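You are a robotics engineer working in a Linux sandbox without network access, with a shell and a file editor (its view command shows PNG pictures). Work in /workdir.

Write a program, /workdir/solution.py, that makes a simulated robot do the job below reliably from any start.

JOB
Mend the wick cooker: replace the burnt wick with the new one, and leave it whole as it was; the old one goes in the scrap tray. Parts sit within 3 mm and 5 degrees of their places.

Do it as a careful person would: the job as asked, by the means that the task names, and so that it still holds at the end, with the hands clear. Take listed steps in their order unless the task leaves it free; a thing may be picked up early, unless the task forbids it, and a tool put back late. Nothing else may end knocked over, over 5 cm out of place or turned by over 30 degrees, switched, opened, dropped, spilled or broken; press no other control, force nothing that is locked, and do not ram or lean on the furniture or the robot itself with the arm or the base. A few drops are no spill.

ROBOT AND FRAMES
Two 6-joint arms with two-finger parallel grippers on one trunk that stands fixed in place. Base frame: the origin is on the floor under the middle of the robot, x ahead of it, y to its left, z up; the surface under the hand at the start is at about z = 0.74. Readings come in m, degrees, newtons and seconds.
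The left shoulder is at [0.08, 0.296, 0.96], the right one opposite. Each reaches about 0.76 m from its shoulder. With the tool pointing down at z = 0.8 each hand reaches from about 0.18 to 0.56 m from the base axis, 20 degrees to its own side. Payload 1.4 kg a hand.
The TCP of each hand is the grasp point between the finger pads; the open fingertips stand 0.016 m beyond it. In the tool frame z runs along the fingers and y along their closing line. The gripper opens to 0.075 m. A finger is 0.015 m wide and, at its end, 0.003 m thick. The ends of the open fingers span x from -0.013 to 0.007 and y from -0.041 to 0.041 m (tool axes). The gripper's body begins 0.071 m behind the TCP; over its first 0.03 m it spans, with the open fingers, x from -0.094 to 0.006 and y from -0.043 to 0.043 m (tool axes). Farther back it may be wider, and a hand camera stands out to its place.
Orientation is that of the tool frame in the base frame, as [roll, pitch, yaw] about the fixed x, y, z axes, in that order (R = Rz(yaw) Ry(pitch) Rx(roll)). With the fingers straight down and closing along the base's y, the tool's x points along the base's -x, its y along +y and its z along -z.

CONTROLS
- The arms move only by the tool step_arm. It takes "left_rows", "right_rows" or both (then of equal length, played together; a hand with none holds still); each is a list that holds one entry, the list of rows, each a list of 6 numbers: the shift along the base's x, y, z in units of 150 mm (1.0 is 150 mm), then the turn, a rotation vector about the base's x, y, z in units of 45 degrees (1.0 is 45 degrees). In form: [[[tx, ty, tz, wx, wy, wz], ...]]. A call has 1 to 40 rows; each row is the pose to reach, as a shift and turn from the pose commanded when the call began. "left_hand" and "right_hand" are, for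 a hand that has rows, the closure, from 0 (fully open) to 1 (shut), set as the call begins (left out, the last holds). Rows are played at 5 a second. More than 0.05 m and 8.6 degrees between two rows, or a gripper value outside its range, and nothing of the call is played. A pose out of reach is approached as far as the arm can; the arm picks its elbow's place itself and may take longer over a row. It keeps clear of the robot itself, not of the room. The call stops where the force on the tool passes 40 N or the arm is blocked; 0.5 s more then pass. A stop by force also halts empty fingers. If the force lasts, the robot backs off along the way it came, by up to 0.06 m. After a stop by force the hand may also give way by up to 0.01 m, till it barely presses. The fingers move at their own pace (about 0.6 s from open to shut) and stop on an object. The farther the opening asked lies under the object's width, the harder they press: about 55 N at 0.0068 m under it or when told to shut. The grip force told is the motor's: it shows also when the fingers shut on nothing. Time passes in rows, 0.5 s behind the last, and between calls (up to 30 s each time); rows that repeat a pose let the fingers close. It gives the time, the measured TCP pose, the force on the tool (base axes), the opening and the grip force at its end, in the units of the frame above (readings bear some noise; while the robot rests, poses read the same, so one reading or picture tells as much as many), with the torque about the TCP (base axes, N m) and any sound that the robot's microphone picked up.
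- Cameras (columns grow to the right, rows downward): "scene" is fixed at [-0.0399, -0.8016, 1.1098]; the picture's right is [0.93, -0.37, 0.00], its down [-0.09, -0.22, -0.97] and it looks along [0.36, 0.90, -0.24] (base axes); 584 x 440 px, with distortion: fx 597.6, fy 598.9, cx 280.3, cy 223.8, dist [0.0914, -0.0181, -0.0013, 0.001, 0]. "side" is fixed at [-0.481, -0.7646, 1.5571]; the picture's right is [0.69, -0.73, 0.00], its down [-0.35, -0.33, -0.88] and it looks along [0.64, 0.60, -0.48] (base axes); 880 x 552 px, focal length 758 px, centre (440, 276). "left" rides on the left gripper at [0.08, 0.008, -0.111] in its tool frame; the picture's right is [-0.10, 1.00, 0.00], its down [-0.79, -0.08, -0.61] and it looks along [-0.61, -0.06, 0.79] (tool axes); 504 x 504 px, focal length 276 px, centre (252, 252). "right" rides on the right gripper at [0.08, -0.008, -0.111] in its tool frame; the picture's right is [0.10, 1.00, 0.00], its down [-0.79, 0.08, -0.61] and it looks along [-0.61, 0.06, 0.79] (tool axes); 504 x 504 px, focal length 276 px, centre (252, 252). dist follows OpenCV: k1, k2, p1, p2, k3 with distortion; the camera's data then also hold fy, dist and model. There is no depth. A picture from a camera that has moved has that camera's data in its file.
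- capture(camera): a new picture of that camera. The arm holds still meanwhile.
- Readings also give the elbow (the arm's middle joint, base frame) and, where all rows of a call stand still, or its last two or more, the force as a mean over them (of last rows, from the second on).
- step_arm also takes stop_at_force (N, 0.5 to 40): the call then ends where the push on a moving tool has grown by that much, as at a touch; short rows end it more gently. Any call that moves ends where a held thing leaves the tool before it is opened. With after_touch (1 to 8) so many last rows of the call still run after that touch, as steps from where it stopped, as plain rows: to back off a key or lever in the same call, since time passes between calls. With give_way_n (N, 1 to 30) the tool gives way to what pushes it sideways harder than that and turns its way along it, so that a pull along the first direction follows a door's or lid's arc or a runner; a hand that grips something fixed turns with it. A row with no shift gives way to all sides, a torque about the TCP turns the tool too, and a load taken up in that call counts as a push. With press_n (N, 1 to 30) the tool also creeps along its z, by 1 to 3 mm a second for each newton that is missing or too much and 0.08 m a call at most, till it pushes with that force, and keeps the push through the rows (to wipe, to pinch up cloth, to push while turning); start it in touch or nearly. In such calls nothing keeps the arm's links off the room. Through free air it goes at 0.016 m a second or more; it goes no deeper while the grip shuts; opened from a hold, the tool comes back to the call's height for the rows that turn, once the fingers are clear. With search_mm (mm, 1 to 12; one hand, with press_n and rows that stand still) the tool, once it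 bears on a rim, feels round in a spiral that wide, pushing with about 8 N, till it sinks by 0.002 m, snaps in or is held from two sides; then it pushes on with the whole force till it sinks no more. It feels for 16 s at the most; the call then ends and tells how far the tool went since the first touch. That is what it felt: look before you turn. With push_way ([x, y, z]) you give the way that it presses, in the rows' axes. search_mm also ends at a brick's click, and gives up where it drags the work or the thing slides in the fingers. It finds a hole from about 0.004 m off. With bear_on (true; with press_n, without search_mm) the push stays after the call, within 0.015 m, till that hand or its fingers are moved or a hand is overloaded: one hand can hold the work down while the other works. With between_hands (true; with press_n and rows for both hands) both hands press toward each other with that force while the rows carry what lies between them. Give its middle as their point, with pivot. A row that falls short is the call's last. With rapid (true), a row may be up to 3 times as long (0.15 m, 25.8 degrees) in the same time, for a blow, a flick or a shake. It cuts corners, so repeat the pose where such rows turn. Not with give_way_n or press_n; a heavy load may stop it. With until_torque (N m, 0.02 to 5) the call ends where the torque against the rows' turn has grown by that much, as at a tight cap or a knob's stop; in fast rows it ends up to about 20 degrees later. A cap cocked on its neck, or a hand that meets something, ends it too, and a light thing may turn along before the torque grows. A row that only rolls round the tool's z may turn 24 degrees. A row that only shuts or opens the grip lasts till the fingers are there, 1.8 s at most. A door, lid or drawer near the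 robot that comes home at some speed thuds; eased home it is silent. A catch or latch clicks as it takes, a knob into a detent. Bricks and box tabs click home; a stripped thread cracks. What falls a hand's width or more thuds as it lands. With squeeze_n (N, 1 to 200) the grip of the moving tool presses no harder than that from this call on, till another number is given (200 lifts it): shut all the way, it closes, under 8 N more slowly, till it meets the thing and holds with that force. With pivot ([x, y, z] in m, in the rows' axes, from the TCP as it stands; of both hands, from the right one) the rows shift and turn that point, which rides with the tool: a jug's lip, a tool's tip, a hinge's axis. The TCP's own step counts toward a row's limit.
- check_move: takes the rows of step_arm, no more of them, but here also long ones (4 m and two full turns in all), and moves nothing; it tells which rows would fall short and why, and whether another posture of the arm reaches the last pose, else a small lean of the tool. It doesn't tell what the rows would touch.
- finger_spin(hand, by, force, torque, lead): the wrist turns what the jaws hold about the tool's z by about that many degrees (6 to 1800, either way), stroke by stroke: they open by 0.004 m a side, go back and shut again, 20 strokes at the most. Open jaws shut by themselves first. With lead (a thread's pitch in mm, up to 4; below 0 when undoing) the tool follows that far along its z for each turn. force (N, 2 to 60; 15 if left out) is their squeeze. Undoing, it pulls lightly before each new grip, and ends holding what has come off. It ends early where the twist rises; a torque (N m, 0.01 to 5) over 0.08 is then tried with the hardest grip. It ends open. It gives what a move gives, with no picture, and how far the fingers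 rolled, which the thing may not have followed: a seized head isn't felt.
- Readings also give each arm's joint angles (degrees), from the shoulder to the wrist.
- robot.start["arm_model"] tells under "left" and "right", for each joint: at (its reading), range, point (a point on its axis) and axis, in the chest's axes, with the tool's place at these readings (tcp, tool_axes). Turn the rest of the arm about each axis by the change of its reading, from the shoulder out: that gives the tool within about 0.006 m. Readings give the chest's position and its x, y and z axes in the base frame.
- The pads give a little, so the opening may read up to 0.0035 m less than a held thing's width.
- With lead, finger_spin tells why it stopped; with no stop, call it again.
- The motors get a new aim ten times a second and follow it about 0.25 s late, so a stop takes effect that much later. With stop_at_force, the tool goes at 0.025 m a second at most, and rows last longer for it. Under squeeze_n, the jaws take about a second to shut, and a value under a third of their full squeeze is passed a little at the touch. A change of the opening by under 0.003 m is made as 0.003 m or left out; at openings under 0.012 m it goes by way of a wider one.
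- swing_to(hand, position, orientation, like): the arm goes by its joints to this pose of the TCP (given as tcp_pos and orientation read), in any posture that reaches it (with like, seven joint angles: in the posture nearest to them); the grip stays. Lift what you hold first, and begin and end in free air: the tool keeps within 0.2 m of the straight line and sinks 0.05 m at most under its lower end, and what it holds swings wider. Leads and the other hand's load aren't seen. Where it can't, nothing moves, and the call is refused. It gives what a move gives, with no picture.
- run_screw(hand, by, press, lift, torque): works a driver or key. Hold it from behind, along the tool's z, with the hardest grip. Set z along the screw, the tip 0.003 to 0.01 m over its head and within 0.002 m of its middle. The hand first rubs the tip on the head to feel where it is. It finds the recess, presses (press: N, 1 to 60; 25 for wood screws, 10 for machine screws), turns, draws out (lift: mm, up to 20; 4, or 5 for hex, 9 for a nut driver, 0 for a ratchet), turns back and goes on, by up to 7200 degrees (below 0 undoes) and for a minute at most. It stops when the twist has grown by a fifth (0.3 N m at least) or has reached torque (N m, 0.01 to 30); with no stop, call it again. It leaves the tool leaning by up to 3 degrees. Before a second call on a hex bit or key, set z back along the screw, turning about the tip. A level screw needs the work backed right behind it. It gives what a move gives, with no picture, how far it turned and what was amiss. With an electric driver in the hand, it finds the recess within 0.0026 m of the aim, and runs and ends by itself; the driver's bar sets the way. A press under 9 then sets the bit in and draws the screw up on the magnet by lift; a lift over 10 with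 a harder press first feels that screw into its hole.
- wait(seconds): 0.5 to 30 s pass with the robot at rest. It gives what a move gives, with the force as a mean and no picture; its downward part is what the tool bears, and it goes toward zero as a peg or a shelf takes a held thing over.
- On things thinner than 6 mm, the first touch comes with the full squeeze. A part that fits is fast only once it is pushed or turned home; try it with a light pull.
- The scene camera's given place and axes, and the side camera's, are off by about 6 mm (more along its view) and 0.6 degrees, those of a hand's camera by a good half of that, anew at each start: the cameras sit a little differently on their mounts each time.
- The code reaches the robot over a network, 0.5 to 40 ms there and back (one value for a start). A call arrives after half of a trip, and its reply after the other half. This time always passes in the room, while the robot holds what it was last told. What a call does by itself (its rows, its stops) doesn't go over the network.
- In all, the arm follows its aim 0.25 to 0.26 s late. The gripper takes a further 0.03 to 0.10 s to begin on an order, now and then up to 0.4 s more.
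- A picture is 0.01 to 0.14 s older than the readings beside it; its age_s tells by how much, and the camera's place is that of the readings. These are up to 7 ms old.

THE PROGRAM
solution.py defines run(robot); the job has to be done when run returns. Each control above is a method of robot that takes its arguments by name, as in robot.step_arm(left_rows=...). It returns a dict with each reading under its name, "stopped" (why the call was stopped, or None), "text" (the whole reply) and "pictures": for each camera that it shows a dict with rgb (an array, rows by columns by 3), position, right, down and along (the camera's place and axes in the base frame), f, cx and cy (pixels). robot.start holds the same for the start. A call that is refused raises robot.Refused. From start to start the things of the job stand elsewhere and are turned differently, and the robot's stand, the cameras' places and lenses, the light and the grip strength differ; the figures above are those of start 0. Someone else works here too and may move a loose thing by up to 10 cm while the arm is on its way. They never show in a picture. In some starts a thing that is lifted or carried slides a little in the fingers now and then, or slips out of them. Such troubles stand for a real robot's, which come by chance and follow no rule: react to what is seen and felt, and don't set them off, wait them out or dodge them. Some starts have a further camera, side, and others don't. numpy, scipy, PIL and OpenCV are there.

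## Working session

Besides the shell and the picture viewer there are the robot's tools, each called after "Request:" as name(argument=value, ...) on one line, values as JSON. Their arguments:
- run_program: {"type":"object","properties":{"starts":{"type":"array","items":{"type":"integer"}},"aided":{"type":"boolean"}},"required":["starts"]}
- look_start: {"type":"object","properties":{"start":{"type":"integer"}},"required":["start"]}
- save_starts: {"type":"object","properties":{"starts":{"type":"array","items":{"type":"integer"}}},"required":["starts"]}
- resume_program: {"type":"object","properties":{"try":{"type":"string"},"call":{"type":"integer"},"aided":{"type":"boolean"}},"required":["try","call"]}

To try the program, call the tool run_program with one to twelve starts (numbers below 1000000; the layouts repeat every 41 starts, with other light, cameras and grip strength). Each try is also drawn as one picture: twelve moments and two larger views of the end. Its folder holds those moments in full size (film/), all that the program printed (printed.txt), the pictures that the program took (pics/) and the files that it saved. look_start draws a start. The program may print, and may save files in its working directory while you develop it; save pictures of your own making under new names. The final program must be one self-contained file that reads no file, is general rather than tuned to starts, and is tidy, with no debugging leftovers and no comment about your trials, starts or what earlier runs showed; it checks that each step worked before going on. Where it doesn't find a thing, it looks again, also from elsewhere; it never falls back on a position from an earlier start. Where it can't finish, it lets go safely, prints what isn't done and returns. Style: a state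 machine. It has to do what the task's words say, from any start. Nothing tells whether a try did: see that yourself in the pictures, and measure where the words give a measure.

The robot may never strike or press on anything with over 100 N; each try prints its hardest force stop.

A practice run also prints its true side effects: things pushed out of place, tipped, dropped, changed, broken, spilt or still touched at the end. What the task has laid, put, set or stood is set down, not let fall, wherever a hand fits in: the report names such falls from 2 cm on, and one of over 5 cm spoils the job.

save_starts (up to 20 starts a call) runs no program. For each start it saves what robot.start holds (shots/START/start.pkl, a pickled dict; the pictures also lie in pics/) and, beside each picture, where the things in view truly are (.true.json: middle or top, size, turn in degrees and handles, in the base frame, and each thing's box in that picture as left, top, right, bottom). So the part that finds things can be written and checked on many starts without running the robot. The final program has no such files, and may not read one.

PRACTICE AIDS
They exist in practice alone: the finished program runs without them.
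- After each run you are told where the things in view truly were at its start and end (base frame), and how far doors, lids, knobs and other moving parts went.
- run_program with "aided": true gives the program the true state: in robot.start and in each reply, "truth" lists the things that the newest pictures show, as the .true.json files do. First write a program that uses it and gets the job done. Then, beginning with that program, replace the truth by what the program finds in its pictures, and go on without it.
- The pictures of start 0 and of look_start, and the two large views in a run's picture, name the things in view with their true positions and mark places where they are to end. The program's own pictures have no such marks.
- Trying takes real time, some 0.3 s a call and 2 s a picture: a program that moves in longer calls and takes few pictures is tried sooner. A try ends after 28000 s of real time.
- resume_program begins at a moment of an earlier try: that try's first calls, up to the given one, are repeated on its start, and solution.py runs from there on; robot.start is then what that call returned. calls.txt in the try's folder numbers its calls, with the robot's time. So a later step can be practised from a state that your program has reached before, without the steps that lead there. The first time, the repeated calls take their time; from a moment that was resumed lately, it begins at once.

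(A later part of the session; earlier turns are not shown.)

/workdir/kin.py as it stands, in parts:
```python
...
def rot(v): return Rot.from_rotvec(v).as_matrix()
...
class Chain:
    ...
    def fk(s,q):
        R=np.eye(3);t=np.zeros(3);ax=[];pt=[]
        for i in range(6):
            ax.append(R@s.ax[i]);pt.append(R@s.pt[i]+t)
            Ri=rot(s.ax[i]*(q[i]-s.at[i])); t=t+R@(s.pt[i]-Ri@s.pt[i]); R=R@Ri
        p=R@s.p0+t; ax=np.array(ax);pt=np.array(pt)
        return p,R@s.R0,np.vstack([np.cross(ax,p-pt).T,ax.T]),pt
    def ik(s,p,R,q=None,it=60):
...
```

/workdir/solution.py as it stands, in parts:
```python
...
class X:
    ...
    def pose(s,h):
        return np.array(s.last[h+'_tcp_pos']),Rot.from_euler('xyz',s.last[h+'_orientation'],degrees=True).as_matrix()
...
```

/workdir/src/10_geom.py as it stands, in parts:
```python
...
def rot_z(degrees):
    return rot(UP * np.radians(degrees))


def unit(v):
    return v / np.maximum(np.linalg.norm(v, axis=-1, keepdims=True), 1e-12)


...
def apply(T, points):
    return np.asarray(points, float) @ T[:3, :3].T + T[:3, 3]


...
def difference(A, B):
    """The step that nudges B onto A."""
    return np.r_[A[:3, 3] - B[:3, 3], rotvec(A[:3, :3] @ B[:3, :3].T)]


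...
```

View /workdir/v/a.png

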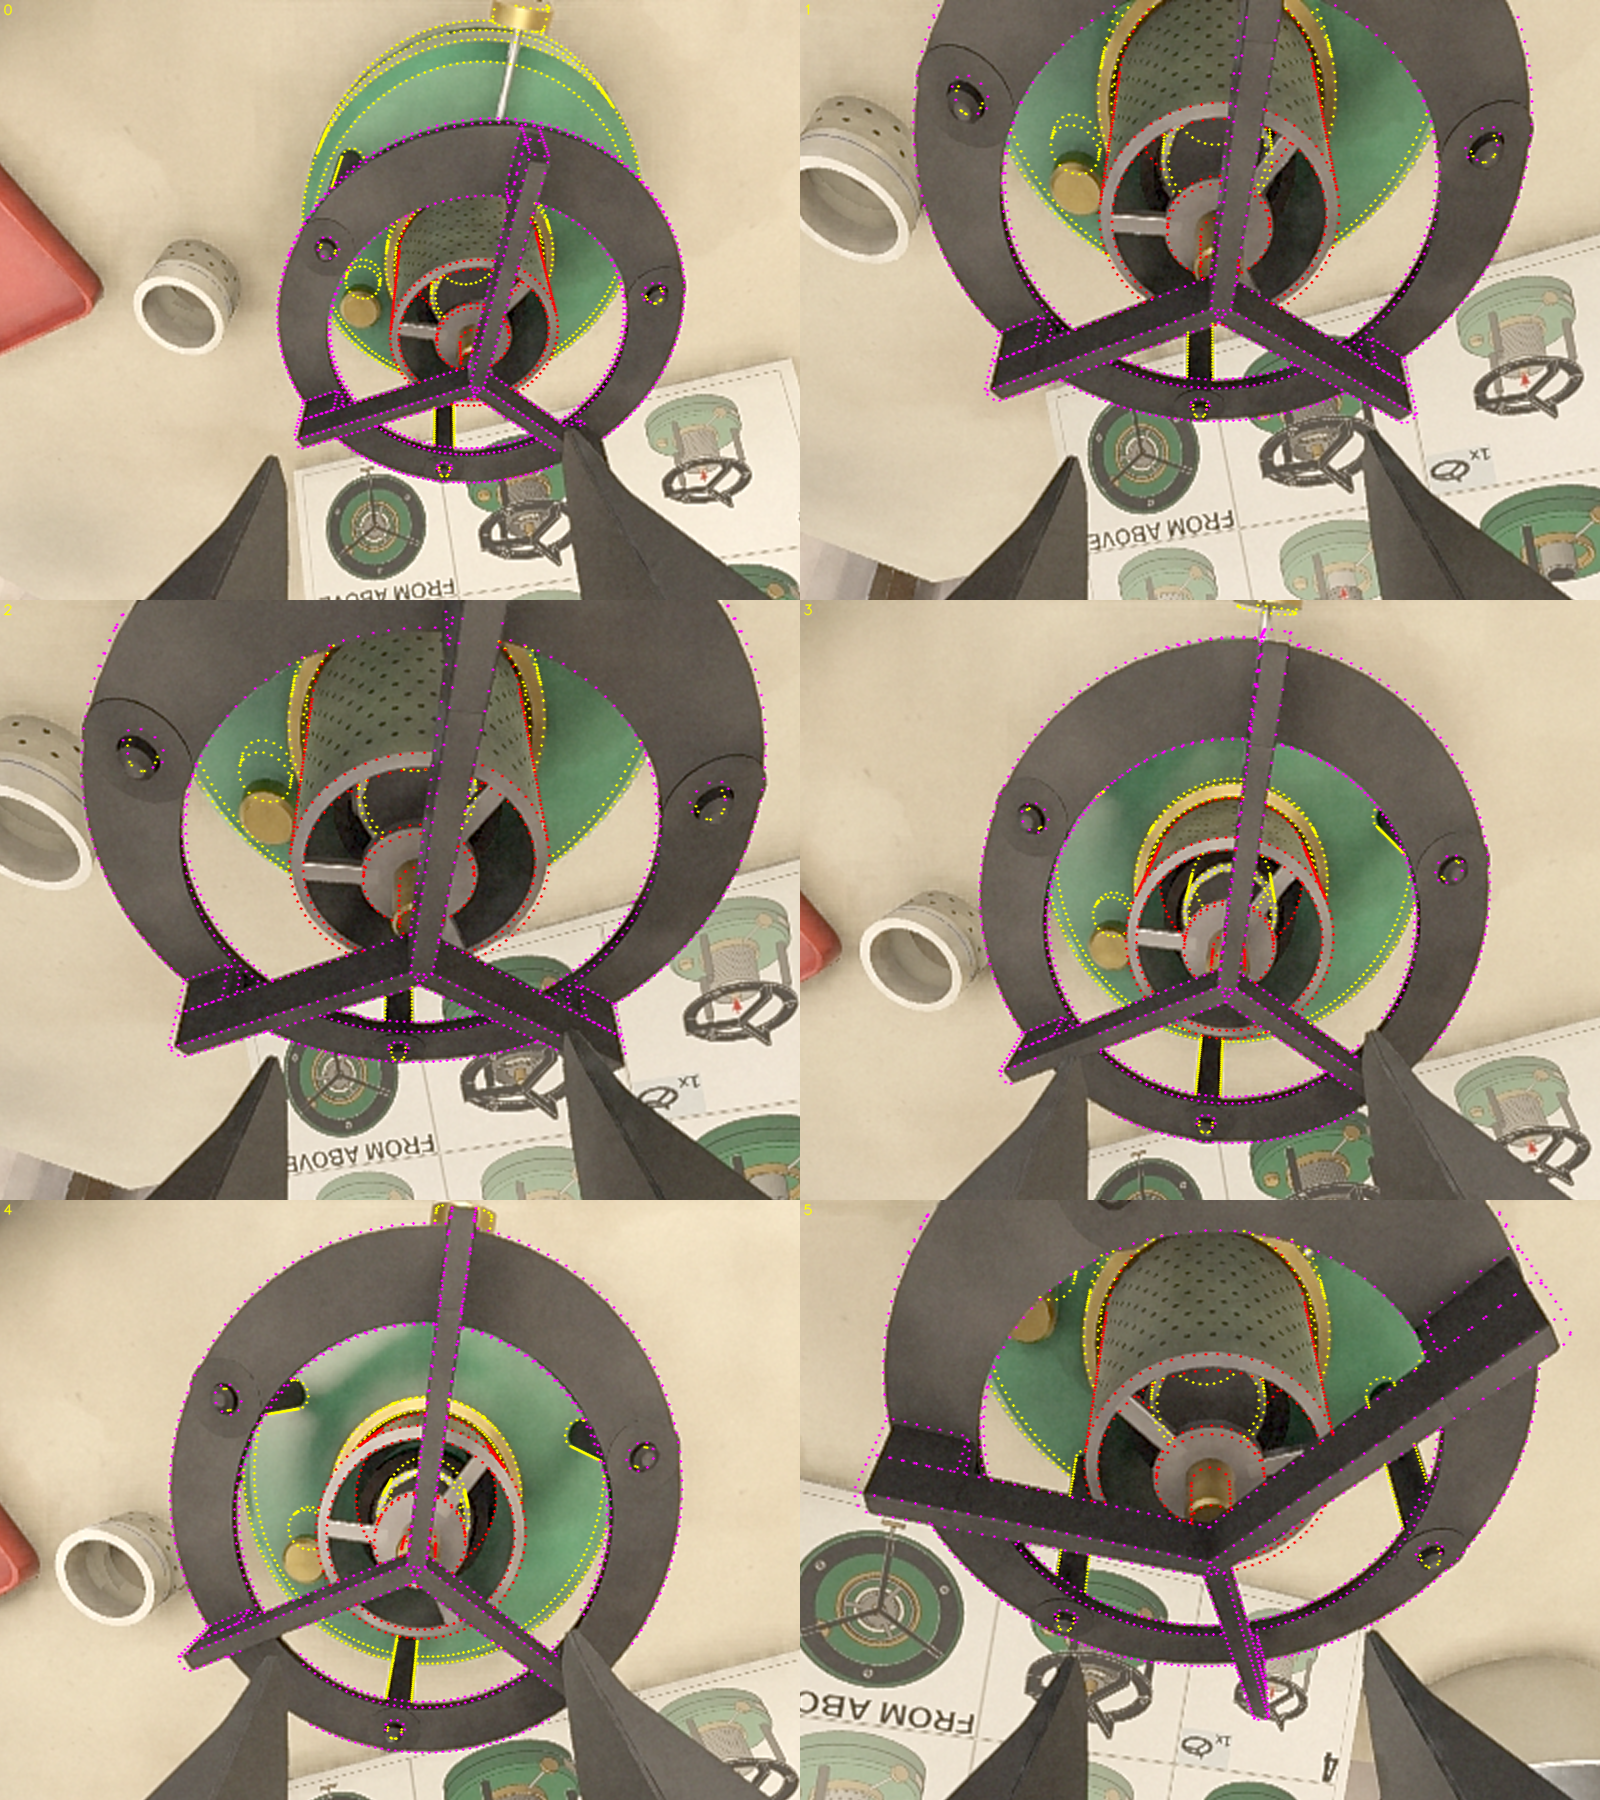

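```bash
cd /workdir; cat > t2.py <<'E'
from kin import *
import sys
rec=pickle.load(open('runs/004_start0/rec.pkl','rb'))
c=Chain(rec[0],'left')
def P(r,h='left'): return np.array(r[h+'_tcp_pos']),Rot.from_euler('xyz',r[h+'_orientation'],degrees=True).as_matrix()
p,R=P(rec[0]); q=c.at
np.set_printoptions(suppress=True,linewidth=200,precision=2)
for r in rec[1:]:
    if r['tag']!='move' or r['hand']!='left': continue
    p=p+r['d'];R=rot(r['w'])@R
    qc,e=c.ik(p,R,q); q,e2=c.ik(*P(r),q)
    Jm=c.fk(q)[2]; tau=Jm.T@np.r_[r['left_wrist_force'],r['left_moment']]
    qr=np.array(r['left_joint angles'])[J]
    print(np.degrees(q),np.degrees(qc-q),tau,np.abs(np.degrees(q)-qr).max().round(2))
E
python3 t2.py
```

```text
[22.91 -2.68 97.77 71.58 90.02  4.29] [ 0.41 -1.35  0.91 -1.19  0.91 -0.85] [-0.26 -0.43 -1.66 -1.06  0.12  0.  ] 0.08
[ 20.4   -3.65 109.33  49.72  90.28  -0.27] [-0.36 -1.49  1.09 -1.69  0.53 -0.71] [ 0.13 -0.32 -1.36 -0.92 -0.1   0.09] 0.1
[ 19.72  -3.81 109.35  49.26  90.24  -0.34] [-0.35 -1.38  0.85 -1.36  0.29 -0.37] [ 0.09 -0.37 -1.52 -1.04 -0.05  0.04] 0.06
[ 19.84  -4.03 115.54  43.1   90.33  -0.15] [-0.46 -0.54  0.8  -1.74 -0.04 -0.24] [ 0.07 -0.45 -1.   -0.46 -0.03 -0.01] 0.07
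[ 19.76  -4.05 115.76  42.09  90.29  -0.21] [-0.49  0.38  0.46 -1.11 -0.33 -0.04] [ 0.28 -0.46 -1.05 -0.53 -0.16  0.04] 0.11
[19.64 18.58 85.94 73.89 89.89 -0.46] [-0.29  1.27 -1.74  1.8  -0.    0.46] [ 0.03  0.35  1.62  1.2  -0.07 -0.03] 0.08
[19.63 19.49 83.7  76.81 89.9  -0.36] [-0.2   1.37 -1.57  1.52  0.09  0.8 ] [ 0.27  0.6   1.86  1.22 -0.14  0.  ] 0.09
[19.03 30.03 70.9  85.68 89.96 -0.46] [-0.42  6.02 -8.65  2.32  0.35  0.35] [ 0.17  0.7   2.05  1.46 -0.09  0.  ] 0.1
[19.07 30.07 70.67 86.46 89.95 -0.42] [ -0.69  11.39 -17.63   1.54   0.62  -0.13] [ 0.33  0.91  1.73  0.97 -0.15 -0.01] 0.05
[ 22.15   1.81 108.15  54.18 104.72  40.02] [-2.49  4.83 -7.51  5.21 -3.3  -0.86] [-0.32 -0.34 -1.16 -0.7   0.2  -0.  ] 0.12
[ 23.61   0.01 109.6   51.87 107.09  41.48] [-2.7   4.56 -7.46  5.21 -3.6  -1.37] [ 0.18 -0.36 -1.67 -1.17 -0.07  0.11] 0.13
[ 14.97  -1.56 110.89  50.1   71.8  -40.15] [ 1.56  6.64 -9.59  8.08  3.83 -0.65] [ 0.5   0.72  1.78  1.01 -0.13  0.18] 0.1
[ 15.22  -0.19 109.53  52.28  71.69 -41.32] [ 2.25  6.7  -9.57  7.73  5.15 -0.23] [-0.05  0.53  1.55  0.95  0.07  0.11] 0.08
[ 21.33 -22.32 136.99  22.63  89.85  -0.49] [-0.63  6.14 -7.72  6.23  0.71  0.25] [-0.49 -0.31 -1.37 -0.84  0.27 -0.15] 0.09
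[ 21.57 -24.13 139.29  19.87  91.51   1.82] [-0.81  6.1  -7.62  6.18  0.19 -0.29] [-0.12 -0.8  -2.   -1.08  0.01 -0.06] 0.07
[ 20.2   -5.83 107.37  50.26  90.77   1.06] [ -0.93   8.85 -11.83  10.83  -0.07  -1.3 ] [ 0.33  0.37  1.21  0.73 -0.19  0.08] 0.07
[ 20.19  -5.68 107.35  50.94  90.75   1.06] [ -0.94   8.8  -11.92  10.15  -0.06  -1.33] [-0.03  0.69  1.69  0.97  0.    0.03] 0.06
[ 20.02  -5.63 107.26  50.98  90.67   0.91] [ -0.81   8.86 -11.94  10.12   0.01  -1.2 ] [ 0.22  0.86  2.16  1.25 -0.15  0.09] 0.08
[ 20.01  -5.26 106.86  51.11  90.66   0.9 ] [ -0.83   8.6  -11.65   9.99   0.01  -1.23] [ 0.16  0.86  2.01  1.11 -0.11  0.06] 0.09
[ 19.99  -5.36 106.94  51.02  90.66   0.89] [ -0.78   8.58 -11.62  10.08   0.02  -1.18] [ 0.17  0.64  1.51  0.81 -0.08  0.06] 0.11
[ 19.99  -5.34 106.9   51.04  90.65   0.88] [ -0.74   8.46 -11.47  10.05   0.04  -1.15] [ 0.18  0.56  1.57  0.95 -0.1   0.06] 0.1
[ 19.98  -5.31 106.86  51.06  90.65   0.87] [ -0.7    8.34 -11.32  10.03   0.05  -1.11] [ 0.04  0.26  0.91  0.58 -0.    0.06] 0.06
[ 19.97  -5.27 106.77  51.21  90.65   0.87] [ -0.79   8.25 -11.19   9.87   0.03  -1.19] [ 0.17  0.49  1.24  0.71 -0.07  0.04] 0.05
[ 20.01  -5.26 106.74  51.23  90.76   0.9 ] [ -0.91   8.2  -11.11   9.85  -0.12  -1.3 ] [ 0.41  0.92  1.72  0.81 -0.23  0.09] 0.06
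[ 19.81  -5.31 106.78  51.24  90.67   0.72] [ -0.8    8.22 -11.12   9.84  -0.06  -1.21] [-0.03  0.4   0.93  0.47  0.03  0.06] 0.08
[ 19.8   -5.29 106.74  51.26  90.67   0.71] [ -0.7    8.24 -11.12   9.82  -0.03  -1.12] [-0.    0.78  1.58  0.8   0.02  0.03] 0.1
[ 19.8   -5.27 106.7   51.28  90.66   0.71] [ -0.61   8.25 -11.12   9.81   0.01  -1.03] [ 0.06  0.65  1.44  0.76 -0.05  0.07] 0.09
[ 19.88  -5.35 106.78  51.18  90.7    0.78] [ -0.6    8.36 -11.23   9.9   -0.    -1.02] [-0.22  0.3   1.2   0.8   0.12  0.02] 0.12
[ 19.89  -5.27 106.66  51.32  90.66   0.71] [ -0.62   8.3  -11.25   9.88   0.04  -0.94] [ 0.11  0.29  1.26  0.87 -0.07  0.07] 0.09
[ 19.81  -5.26 106.62  51.34  90.67   0.73] [ -0.54   8.3  -11.33   9.98   0.03  -0.96] [ 0.25  0.4   1.18  0.7  -0.14  0.07] 0.09
[ 19.9   -5.25 106.62  51.35  90.71   0.8 ] [ -0.62   8.3  -11.45  10.09  -0.01  -1.04] [ 0.03  0.53  1.46  0.86 -0.04 -0.02] 0.05
[ 19.89  -5.32 106.68  51.25  90.71   0.79] [ -0.62   8.36 -11.39  10.07  -0.01  -1.03] [ 0.04  0.71  1.54  0.82 -0.03  0.03] 0.15
[ 19.83  -5.32 106.66  51.27  90.68   0.74] [ -0.55   8.35 -11.24   9.93   0.02  -0.98] [ 0.09  0.45  0.97  0.48 -0.08  0.07] 0.13
[ 19.82  -5.3  106.64  51.27  90.68   0.73] [ -0.54   8.32 -11.1    9.82   0.02  -0.97] [-0.13  0.5   0.9   0.38  0.07 -0.01] 0.13
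[ 19.81  -5.28 106.62  51.26  90.67   0.72] [ -0.6    8.51 -11.3    9.84   0.01  -1.02] [ 0.08  0.73  1.69  0.94 -0.04  0.07] 0.12
[ 19.81  -5.26 106.58  51.28  90.67   0.72] [ -0.65   8.69 -11.48   9.83  -0.01  -1.07] [ 0.06  0.23  0.99  0.69 -0.04  0.06] 0.12
[ 19.77  -4.9  106.47  51.34  90.65   0.69] [ -0.68   8.54 -11.59   9.79  -0.01  -1.1 ] [ 0.08  0.91  2.16  1.27 -0.07  0.04] 0.1
[ 19.77  -4.98 106.53  51.27  90.65   0.69] [ -0.62   8.42 -11.43   9.85   0.01  -1.04] [ 0.16  0.52  1.26  0.71 -0.07  0.08] 0.13
[ 19.83  -4.98 106.5   51.29  90.68   0.74] [ -0.62   8.21 -11.18   9.81   0.    -1.04] [ 0.08  0.41  0.92  0.49 -0.04  0.03] 0.11
[ 19.86  -4.97 106.47  51.31  90.65   0.68] [ -0.58   7.98 -10.92   9.78   0.06  -0.92] [-0.18  0.43  0.65  0.2   0.08 -0.04] 0.12
[ 19.76  -4.96 106.44  51.33  90.65   0.68] [ -0.66   7.91 -10.82   9.75  -0.01  -1.08] [ 0.23  0.27  0.5   0.2  -0.14  0.07] 0.07
[ 19.78  -4.97 106.45  51.33  90.76   0.7 ] [ -0.86   7.85 -10.75   9.74  -0.18  -1.27] [ 0.13  0.12  0.34  0.15 -0.09  0.06] 0.07
[ 19.48  -4.97 106.43  51.35  90.62   0.43] [ -0.73   7.78 -10.66   9.72  -0.1   -1.16] [ 0.21  0.31  0.51  0.17 -0.11  0.1 ] 0.08
[ 19.53  -4.98 106.43  51.35  90.64   0.47] [ -0.6    7.85 -10.74   9.72  -0.06  -1.04] [ 0.06  0.13  0.4   0.24 -0.03  0.03] 0.07
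[ 19.63  -5.   106.43  51.38  90.64   0.47] [ -0.53   7.95 -10.81   9.7   -0.    -0.88] [ 0.08  0.47  0.6   0.15 -0.05  0.01] 0.07
[ 19.7   -5.   106.43  51.38  90.63   0.45] [ -0.43   8.01 -10.88   9.71   0.07  -0.69] [ 0.13  0.27  0.56  0.26 -0.1   0.05] 0.1
[ 19.64  -4.98 106.39  51.4   90.65   0.49] [ -0.37   8.01 -11.09   9.92   0.05  -0.72] [ 0.1   0.35  0.91  0.51 -0.04  0.03] 0.06
[ 19.7   -4.97 106.36  51.53  90.63   0.45] [ -0.43   8.03 -11.31  10.02   0.07  -0.69] [-0.12  0.53  1.07  0.53  0.09 -0.04] 0.1
[ 19.64  -4.96 106.29  51.78  90.64   0.48] [ -0.36   8.05 -11.5   10.     0.06  -0.72] [-0.04  0.45  1.08  0.63  0.02  0.02] 0.08
[ 19.72  -5.03 106.38  51.66  90.74   0.47] [ -0.45   8.1  -11.34   9.89  -0.03  -0.71] [ 0.15  0.42  0.75  0.28 -0.07  0.06] 0.08
[ 19.61  -5.02 106.34  51.68  90.63   0.46] [ -0.33   8.05 -11.05   9.63   0.07  -0.69] [ 0.09  0.21  0.53  0.27 -0.03  0.04] 0.09
[ 19.69  -5.03 106.36  51.68  90.62   0.43] [ -0.41   8.05 -10.81   9.4    0.08  -0.67] [-0.08  0.13  0.35  0.21  0.03  0.02] 0.11
[ 19.65  -5.   106.33  51.68  90.65   0.49] [ -0.49   8.44 -11.23   9.43   0.01  -0.84] [-0.15  0.61  1.24  0.63  0.05  0.01] 0.05
[ 19.52  -4.96 106.3   51.68  90.63   0.46] [ -0.48   8.81 -11.63   9.46  -0.02  -0.93] [ 0.08  0.39  1.34  0.9  -0.05  0.05] 0.08
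[ 19.55  -4.58 106.23  51.66  90.75   0.5 ] [ -0.64   8.84 -12.01   9.51  -0.17  -1.07] [ 0.17  0.7   1.84  1.1  -0.12  0.09] 0.05
[ 19.53  -4.56 106.17  51.7   90.64   0.48] [ -0.5    8.41 -11.5    9.44  -0.02  -0.94] [-0.03  0.74  1.23  0.57  0.01  0.05] 0.07
[ 19.57  -4.55 106.13  51.73  90.66   0.51] [ -0.42   7.98 -11.03   9.39   0.    -0.86] [-0.27  0.26  0.61  0.34  0.14 -0.01] 0.15
[ 19.69  -4.65 106.23  51.63  90.67   0.53] [ -0.42   7.67 -10.68   9.45   0.04  -0.77] [ 0.02  0.2   0.35  0.13 -0.02  0.  ] 0.07
[ 19.57  -4.7  106.23  51.68  90.66   0.51] [ -0.65   7.58 -10.53   9.39  -0.08  -1.08] [-0.1   0.15  0.24  0.07  0.06  0.01] 0.04
[ 19.55  -4.71 106.24  51.68  90.75   0.49] [ -0.97   7.44 -10.39   9.38  -0.29  -1.39] [ 0.12  0.3   0.1  -0.16 -0.09  0.09] 0.09
[ 19.16  -4.72 106.25  51.68  90.67   0.15] [ -0.94   7.31 -10.26   9.38  -0.34  -1.37] [ 0.16 -0.07 -0.17 -0.12 -0.1   0.1 ] 0.05
[ 19.16  -4.72 106.25  51.68  90.67   0.15] [ -0.58   7.45 -10.4    9.39  -0.21  -1.04] [ 0.24  0.29  0.25 -0.01 -0.14  0.11] 0.05
[ 19.4   -4.69 106.22  51.68  90.73   0.27] [ -0.47   7.57 -10.53   9.4   -0.15  -0.83] [ 0.15  0.34  0.24 -0.07 -0.07  0.02] 0.12
[ 19.47  -4.68 106.19  51.7   90.72   0.24] [ -0.19   7.7  -10.65   9.39  -0.02  -0.48] [-0.39  0.21  0.25  0.05  0.21 -0.06] 0.1
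[ 19.47  -4.68 106.15  51.74  90.72   0.24] [ -0.19   7.74 -11.1    9.8   -0.02  -0.48] [-0.3   0.2   0.28  0.03  0.17 -0.06] 0.06
[ 19.47  -4.7  106.14  51.77  90.72   0.25] [ -0.2    7.81 -11.61  10.24  -0.02  -0.48] [-0.14  0.55  0.93  0.33  0.08 -0.05] 0.05
[ 19.5   -4.7  105.9   52.31  90.73   0.27] [ -0.22   7.85 -11.87  10.16  -0.03  -0.5 ] [-0.54  0.69  1.41  0.71  0.28 -0.07] 0.19
[ 19.48  -4.69 105.87  52.33  90.68   0.17] [ -0.21   7.8  -11.33   9.68   0.02  -0.41] [-0.39  0.33  0.64  0.33  0.2  -0.05] 0.17
[ 19.5   -4.69 105.86  52.33  90.69   0.18] [ -0.23   7.75 -10.82   9.21   0.01  -0.42] [ 0.    0.51  0.59  0.08  0.01 -0.02] 0.17
[ 19.52  -4.68 105.86  52.33  90.7    0.2 ] [ -0.25   7.7  -10.31   8.76   0.    -0.44] [-0.03 -0.04  0.05  0.08  0.05 -0.05] 0.1
[ 19.49  -4.65 105.85  52.3   90.68   0.17] [ -0.45   8.49 -11.19   8.84  -0.07  -0.64] [-0.23  0.27  0.97  0.67  0.14 -0.  ] 0.1
[ 19.25  -3.99 105.64  52.36  90.66   0.14] [ -0.45   8.67 -11.87   8.84  -0.13  -0.82] [-0.16  0.47  1.66  1.17  0.09  0.  ] 0.06
[ 19.19  -3.27 105.07  52.41  90.68   0.17] [ -0.62   8.78 -12.21   8.87  -0.22  -1.07] [ 0.21  0.49  1.87  1.36 -0.1   0.07] 0.03
[ 19.23  -3.27 105.01  52.47  90.7    0.21] [ -0.43   7.95 -11.24   8.73  -0.16  -0.9 ] [-0.07  0.66  1.17  0.61  0.05  0.01] 0.07
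[ 19.37  -3.33 105.06  52.38  90.67   0.15] [ -0.33   7.17 -10.39   8.76  -0.05  -0.62] [-0.06 -0.02 -0.52 -0.46  0.05  0.  ] 0.07
[ 19.45  -3.36 105.07  52.4   90.67   0.14] [-0.17  6.38 -9.52  8.69  0.04 -0.38] [ 0.08 -0.35 -1.38 -1.01 -0.04  0.02] 0.06
[ 19.23  -3.87 105.17  52.41  90.7    0.2 ] [-0.65  6.6  -9.33  8.66 -0.24 -1.1 ] [ 0.21 -0.4  -1.55 -1.12 -0.12  0.03] 0.07
[ 18.49  -4.07 105.64  52.43  90.58  -0.46] [-0.62  6.53 -9.51  8.62 -0.36 -1.1 ] [ 0.25 -0.54 -1.56 -1.02 -0.11  0.1 ] 0.11
[ 17.87  -4.48 105.85  52.32  90.5   -1.01] [-0.7   6.68 -9.45  8.72 -0.53 -1.21] [ 0.29 -0.49 -1.57 -1.03 -0.13  0.07] 0.1
[ 18.12  -4.34 105.7   52.43  90.52  -0.96] [-0.25  6.8  -9.57  8.62 -0.31 -0.59] [-0.09 -0.49 -1.29 -0.79  0.09 -0.  ] 0.1
[ 18.54  -4.38 105.76  52.42  90.58  -0.86] [ 0.03  7.12 -9.91  8.65 -0.12 -0.04] [ 0.03 -0.04 -0.9  -0.78  0.02 -0.01] 0.06
[ 19.19  -4.37 105.77  52.4   90.57  -0.46] [  0.09   7.39 -10.22   8.68   0.13   0.22] [-0.06 -0.11 -0.48 -0.35  0.06 -0.04] 0.07
[ 19.43  -4.39 105.72  52.47  90.68  -0.24] [ -0.15   7.5  -11.18   9.54   0.02   0.  ] [-0.28  0.47  0.82  0.33  0.16 -0.07] 0.08
[ 19.41  -4.4  105.7   52.7   90.57  -0.25] [ -0.14   7.61 -12.19  10.22   0.13   0.02] [-0.32  0.83  1.44  0.63  0.2  -0.08] 0.1
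[ 19.39  -4.35 104.21  53.74  90.56  -0.28] [ -0.11   7.67 -11.73  10.11   0.14   0.04] [-0.04  0.82  1.33  0.53  0.03 -0.05] 0.08
[ 19.43  -4.4  104.28  53.72  90.58  -0.24] [ -0.15   7.61 -10.76   9.2    0.12   0.  ] [-0.13 -0.1  -0.25 -0.18  0.09 -0.09] 0.08
[ 19.43  -4.4  104.3   53.7   90.58  -0.24] [-0.15  7.51 -9.76  8.3   0.12  0.  ] [-0.17 -0.46 -0.78 -0.34  0.11 -0.05] 0.1
[ 19.46  -4.4  104.87  53.73  90.6   -0.21] [-0.19  7.41 -9.32  7.36  0.11 -0.03] [ 0.04 -0.63 -1.33 -0.66 -0.01 -0.01] 0.04
[-11.63  -9.78 108.63  65.    87.69 -10.3 ] [ 1.54  7.08 -7.66  7.3   0.79  0.44] [-0.07 -0.16 -0.62 -0.5   0.06  0.02] 0.03
```

```bash
cd /workdir; cat > src/40_chain.py <<'E'
# ---------------------------------------------------------------- kinematics

class Chain:
    """One arm's six joints, from the model that the robot reports."""

    def __init__(self, start, side):
        model = start["arm_model"][side]
        self.used = [i for i, (low, high) in enumerate(model["range"]) if high > low]
        chest = pose(start["chest position"], np.array(start["chest axes"], float).T)
        self.home = np.radians(np.array(model["at"])[self.used])
        self.limits = np.radians(np.array(model["range"])[self.used])
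        self.points = apply(chest, np.array(model["point"])[self.used])
        self.axes = unit(np.array(model["axis"])[self.used] @ chest[:3, :3].T)
        u, _, vt = np.linalg.svd(np.array(model["tool_axes"]).T)
        self.tool = chest @ pose(model["tcp"], u @ vt)

    def forward(self, q):
        """The tool's pose, the Jacobian and a point on each joint's axis."""
        R, t = np.eye(3), np.zeros(3)
        axes, points = np.empty((6, 3)), np.empty((6, 3))
        for i in range(6):
            axes[i], points[i] = R @ self.axes[i], R @ self.points[i] + t
            R = R @ rot(self.axes[i] * (q[i] - self.home[i]))
            t = points[i] - R @ self.points[i]
        T = pose(t, R) @ self.tool
        return T, np.vstack([np.cross(axes, T[:3, 3] - points).T, axes.T]), points

    def solve(self, T, q):
        """Joint angles for the pose, sought from q, and by how much they miss it."""
        scale = np.array([1, 1, 1, 0.2, 0.2, 0.2])
        for _ in range(25):
            now, jacobian, _ = self.forward(q)
            error = difference(T, now) * scale
            if np.abs(error).max() < 1e-5:
                break
            A = jacobian * scale[:, None]
            step = np.linalg.solve(A.T @ A + 2e-5 * np.eye(6), A.T @ error)
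            q = np.clip(q + step * min(1.0, 0.5 / np.abs(step).max()), *self.limits.T)
        return q, float(np.linalg.norm(error))

    def refine(self, T, q):
        """Joint angles that agree best with both the rounded joint readings and the pose reading."""
        now, jacobian, _ = self.forward(q)
        weight = np.array([1, 1, 1, 0.1, 0.1, 0.1])
        A = np.vstack([jacobian * weight[:, None], 0.1 * np.eye(6)])
        return q + np.linalg.lstsq(A, np.r_[difference(T, now) * weight, np.zeros(6)], rcond=None)[0]


def tool_rotation(heading, lean):
    """Fingers closing level, pointing down but leant forward by lean degrees toward the heading."""
    return rot_z(heading) @ rot([0, -np.radians(lean), 0]) @ np.diag([-1.0, 1.0, -1.0])

E
cat > ex_id.py <<'E'
import pickle
def run(robot):
    np.set_printoptions(suppress=True,linewidth=200,precision=2)
    h='left'; c=Chain(robot.start,h); S={}
    def rd(r):
        T=pose(r[h+'_tcp_pos'],Rotation.from_euler('xyz',r[h+'_orientation'],degrees=True).as_matrix())
        S['T']=T;S['q']=c.refine(T,np.radians(np.array(r[h+'_joint angles'])[c.used])); S['r']=r
    rd(robot.start); S['aim']=S['q'].copy(); rec=[]
    def cmd(qs,tag,**k):
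        T0=c.forward(S['aim'])[0]; rows=[]
        for q in qs:
            d=difference(c.forward(q)[0],T0); rows.append([float(x) for x in np.r_[d[:3]/.15,d[3:]/np.radians(45)]])
        r=robot.step_arm(left_rows=[rows],**k); rd(r); S['aim']=qs[-1].copy()
        tau=c.forward(S['q'])[1].T@np.r_[r[h+'_wrist_force'],r[h+'_moment']]
        rec.append((tag,np.degrees(S['aim']),np.degrees(S['q']),tau,r['time_s'],r['stopped']))
    q0=c.solve(pose([.46,.42,.95],tool_rotation(10,25)),S['q'])[0]
    a=S['aim']; cmd([a+(q0-a)*k/12 for k in range(1,13)],'go')
    rad=np.radians
    for sg in (1,-1,1):
        for i in range(18): cmd([S['aim']+rad(.25)*sg*np.array([.5,1,-1,1,.5,.6])]*2,'small%d'%sg)
    for n in (1,3,8):
        for k in range(3):
            for sg in (1,-1):
                a=S['aim']; t=q0+sg*rad(3)*np.array([.5,1,-1,1,.5,.6])
                cmd([a+(t-a)*min(1,(j+1)/max(n,2)) for j in range(max(n,2)+1)],'sweep%d'%n)
                cmd([t]*2,'rest')
    rng=np.random.default_rng(0)
    b=rad(np.array([.4,1.3,-1.3,1.6,.45,.6]))
    for k in range(8):
        t=q0+rad(rng.uniform(-1,1,6)); 
        cmd([t,t],'pre')
        cmd([t+b*g*(-1)**j for j,g in enumerate(np.linspace(1.7,.6,12))]+[t],'dither')
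    for amp in (1.0,1.2,1.4,1.6,1.8,2.0):
        for sg in (1,1,-1,-1):
            t=S['q'].copy()+S.setdefault('sag',S['aim']-S['q']); cmd([t,t+b*amp*sg,t],'pulse%.1f'%(amp*sg))
    pickle.dump(rec,open('rec.pkl','wb'))
E
cat src/00* src/10* src/40* ex_id.py > solution.py
```

```text
(no output)
```

Request:
run_program(starts=[4,8])

```text
start 4: the program ran to its end; ended at 155 s after 131 calls; force stops 0; side effects: none; picture: runs/005_start4/film.png
truly, at the start (base frame, m): wick cooker middle [0.434, 0.181, 0.816], turned -71.0 degrees; new wick middle [0.487, -0.067, 0.765], turned -176.0 degrees; burner chimney middle [0.441, 0.183, 0.844], turned -71.0 degrees; pan support middle [0.441, 0.184, 0.897], turned -71.0 degrees; burnt wick middle [0.441, 0.183, 0.82], turned -71.0 degrees; stove scrap top [0.3, -0.18, 0.744], turned -90.0 degrees; scrap tray middle [0.3, -0.18, 0.754], turned -90.0 degrees
truly, at the end (base frame, m): wick cooker middle [0.434, 0.181, 0.816], turned -71.0 degrees; new wick middle [0.487, -0.067, 0.765], turned -176.0 degrees; burner chimney middle [0.441, 0.183, 0.844], turned -71.0 degrees; pan support middle [0.441, 0.184, 0.897], turned -71.0 degrees; burnt wick middle [0.441, 0.183, 0.82], turned -71.0 degrees; stove scrap top [0.3, -0.18, 0.744], turned -90.0 degrees; scrap tray middle [0.3, -0.18, 0.754], turned -90.0 degrees; porch pot middle [0.7, 0.54, 0.795], turned -70.0 degrees; cooker leaflet middle [0.727, 0.127, 0.873], turned -84.0 degrees

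start 8: the program ran to its end; ended at 158 s after 131 calls; force stops 0; side effects: none; picture: runs/005_start8/film.png
truly, at the start (base frame, m): wick cooker middle [0.389, 0.145, 0.816], turned -45.0 degrees; new wick middle [0.497, -0.065, 0.765], turned -139.0 degrees; burner chimney middle [0.394, 0.15, 0.844], turned -45.0 degrees; pan support middle [0.395, 0.15, 0.897], turned -45.0 degrees; burnt wick middle [0.394, 0.15, 0.82], turned -45.0 degrees; stove scrap top [0.35, -0.13, 0.744], turned -90.0 degrees; scrap tray middle [0.35, -0.13, 0.754], turned -90.0 degrees
truly, at the end (base frame, m): wick cooker middle [0.389, 0.145, 0.816], turned -45.0 degrees; new wick middle [0.497, -0.065, 0.765], turned -139.0 degrees; burner chimney middle [0.394, 0.15, 0.844], turned -45.0 degrees; pan support middle [0.395, 0.15, 0.897], turned -45.0 degrees; burnt wick middle [0.394, 0.15, 0.82], turned -45.0 degrees; stove scrap top [0.35, -0.13, 0.744], turned -90.0 degrees; scrap tray middle [0.35, -0.13, 0.754], turned -90.0 degrees; porch pot middle [0.75, 0.59, 0.795], turned -70.0 degrees; cooker leaflet middle [0.75, 0.168, 0.873], turned -100.0 degrees
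```

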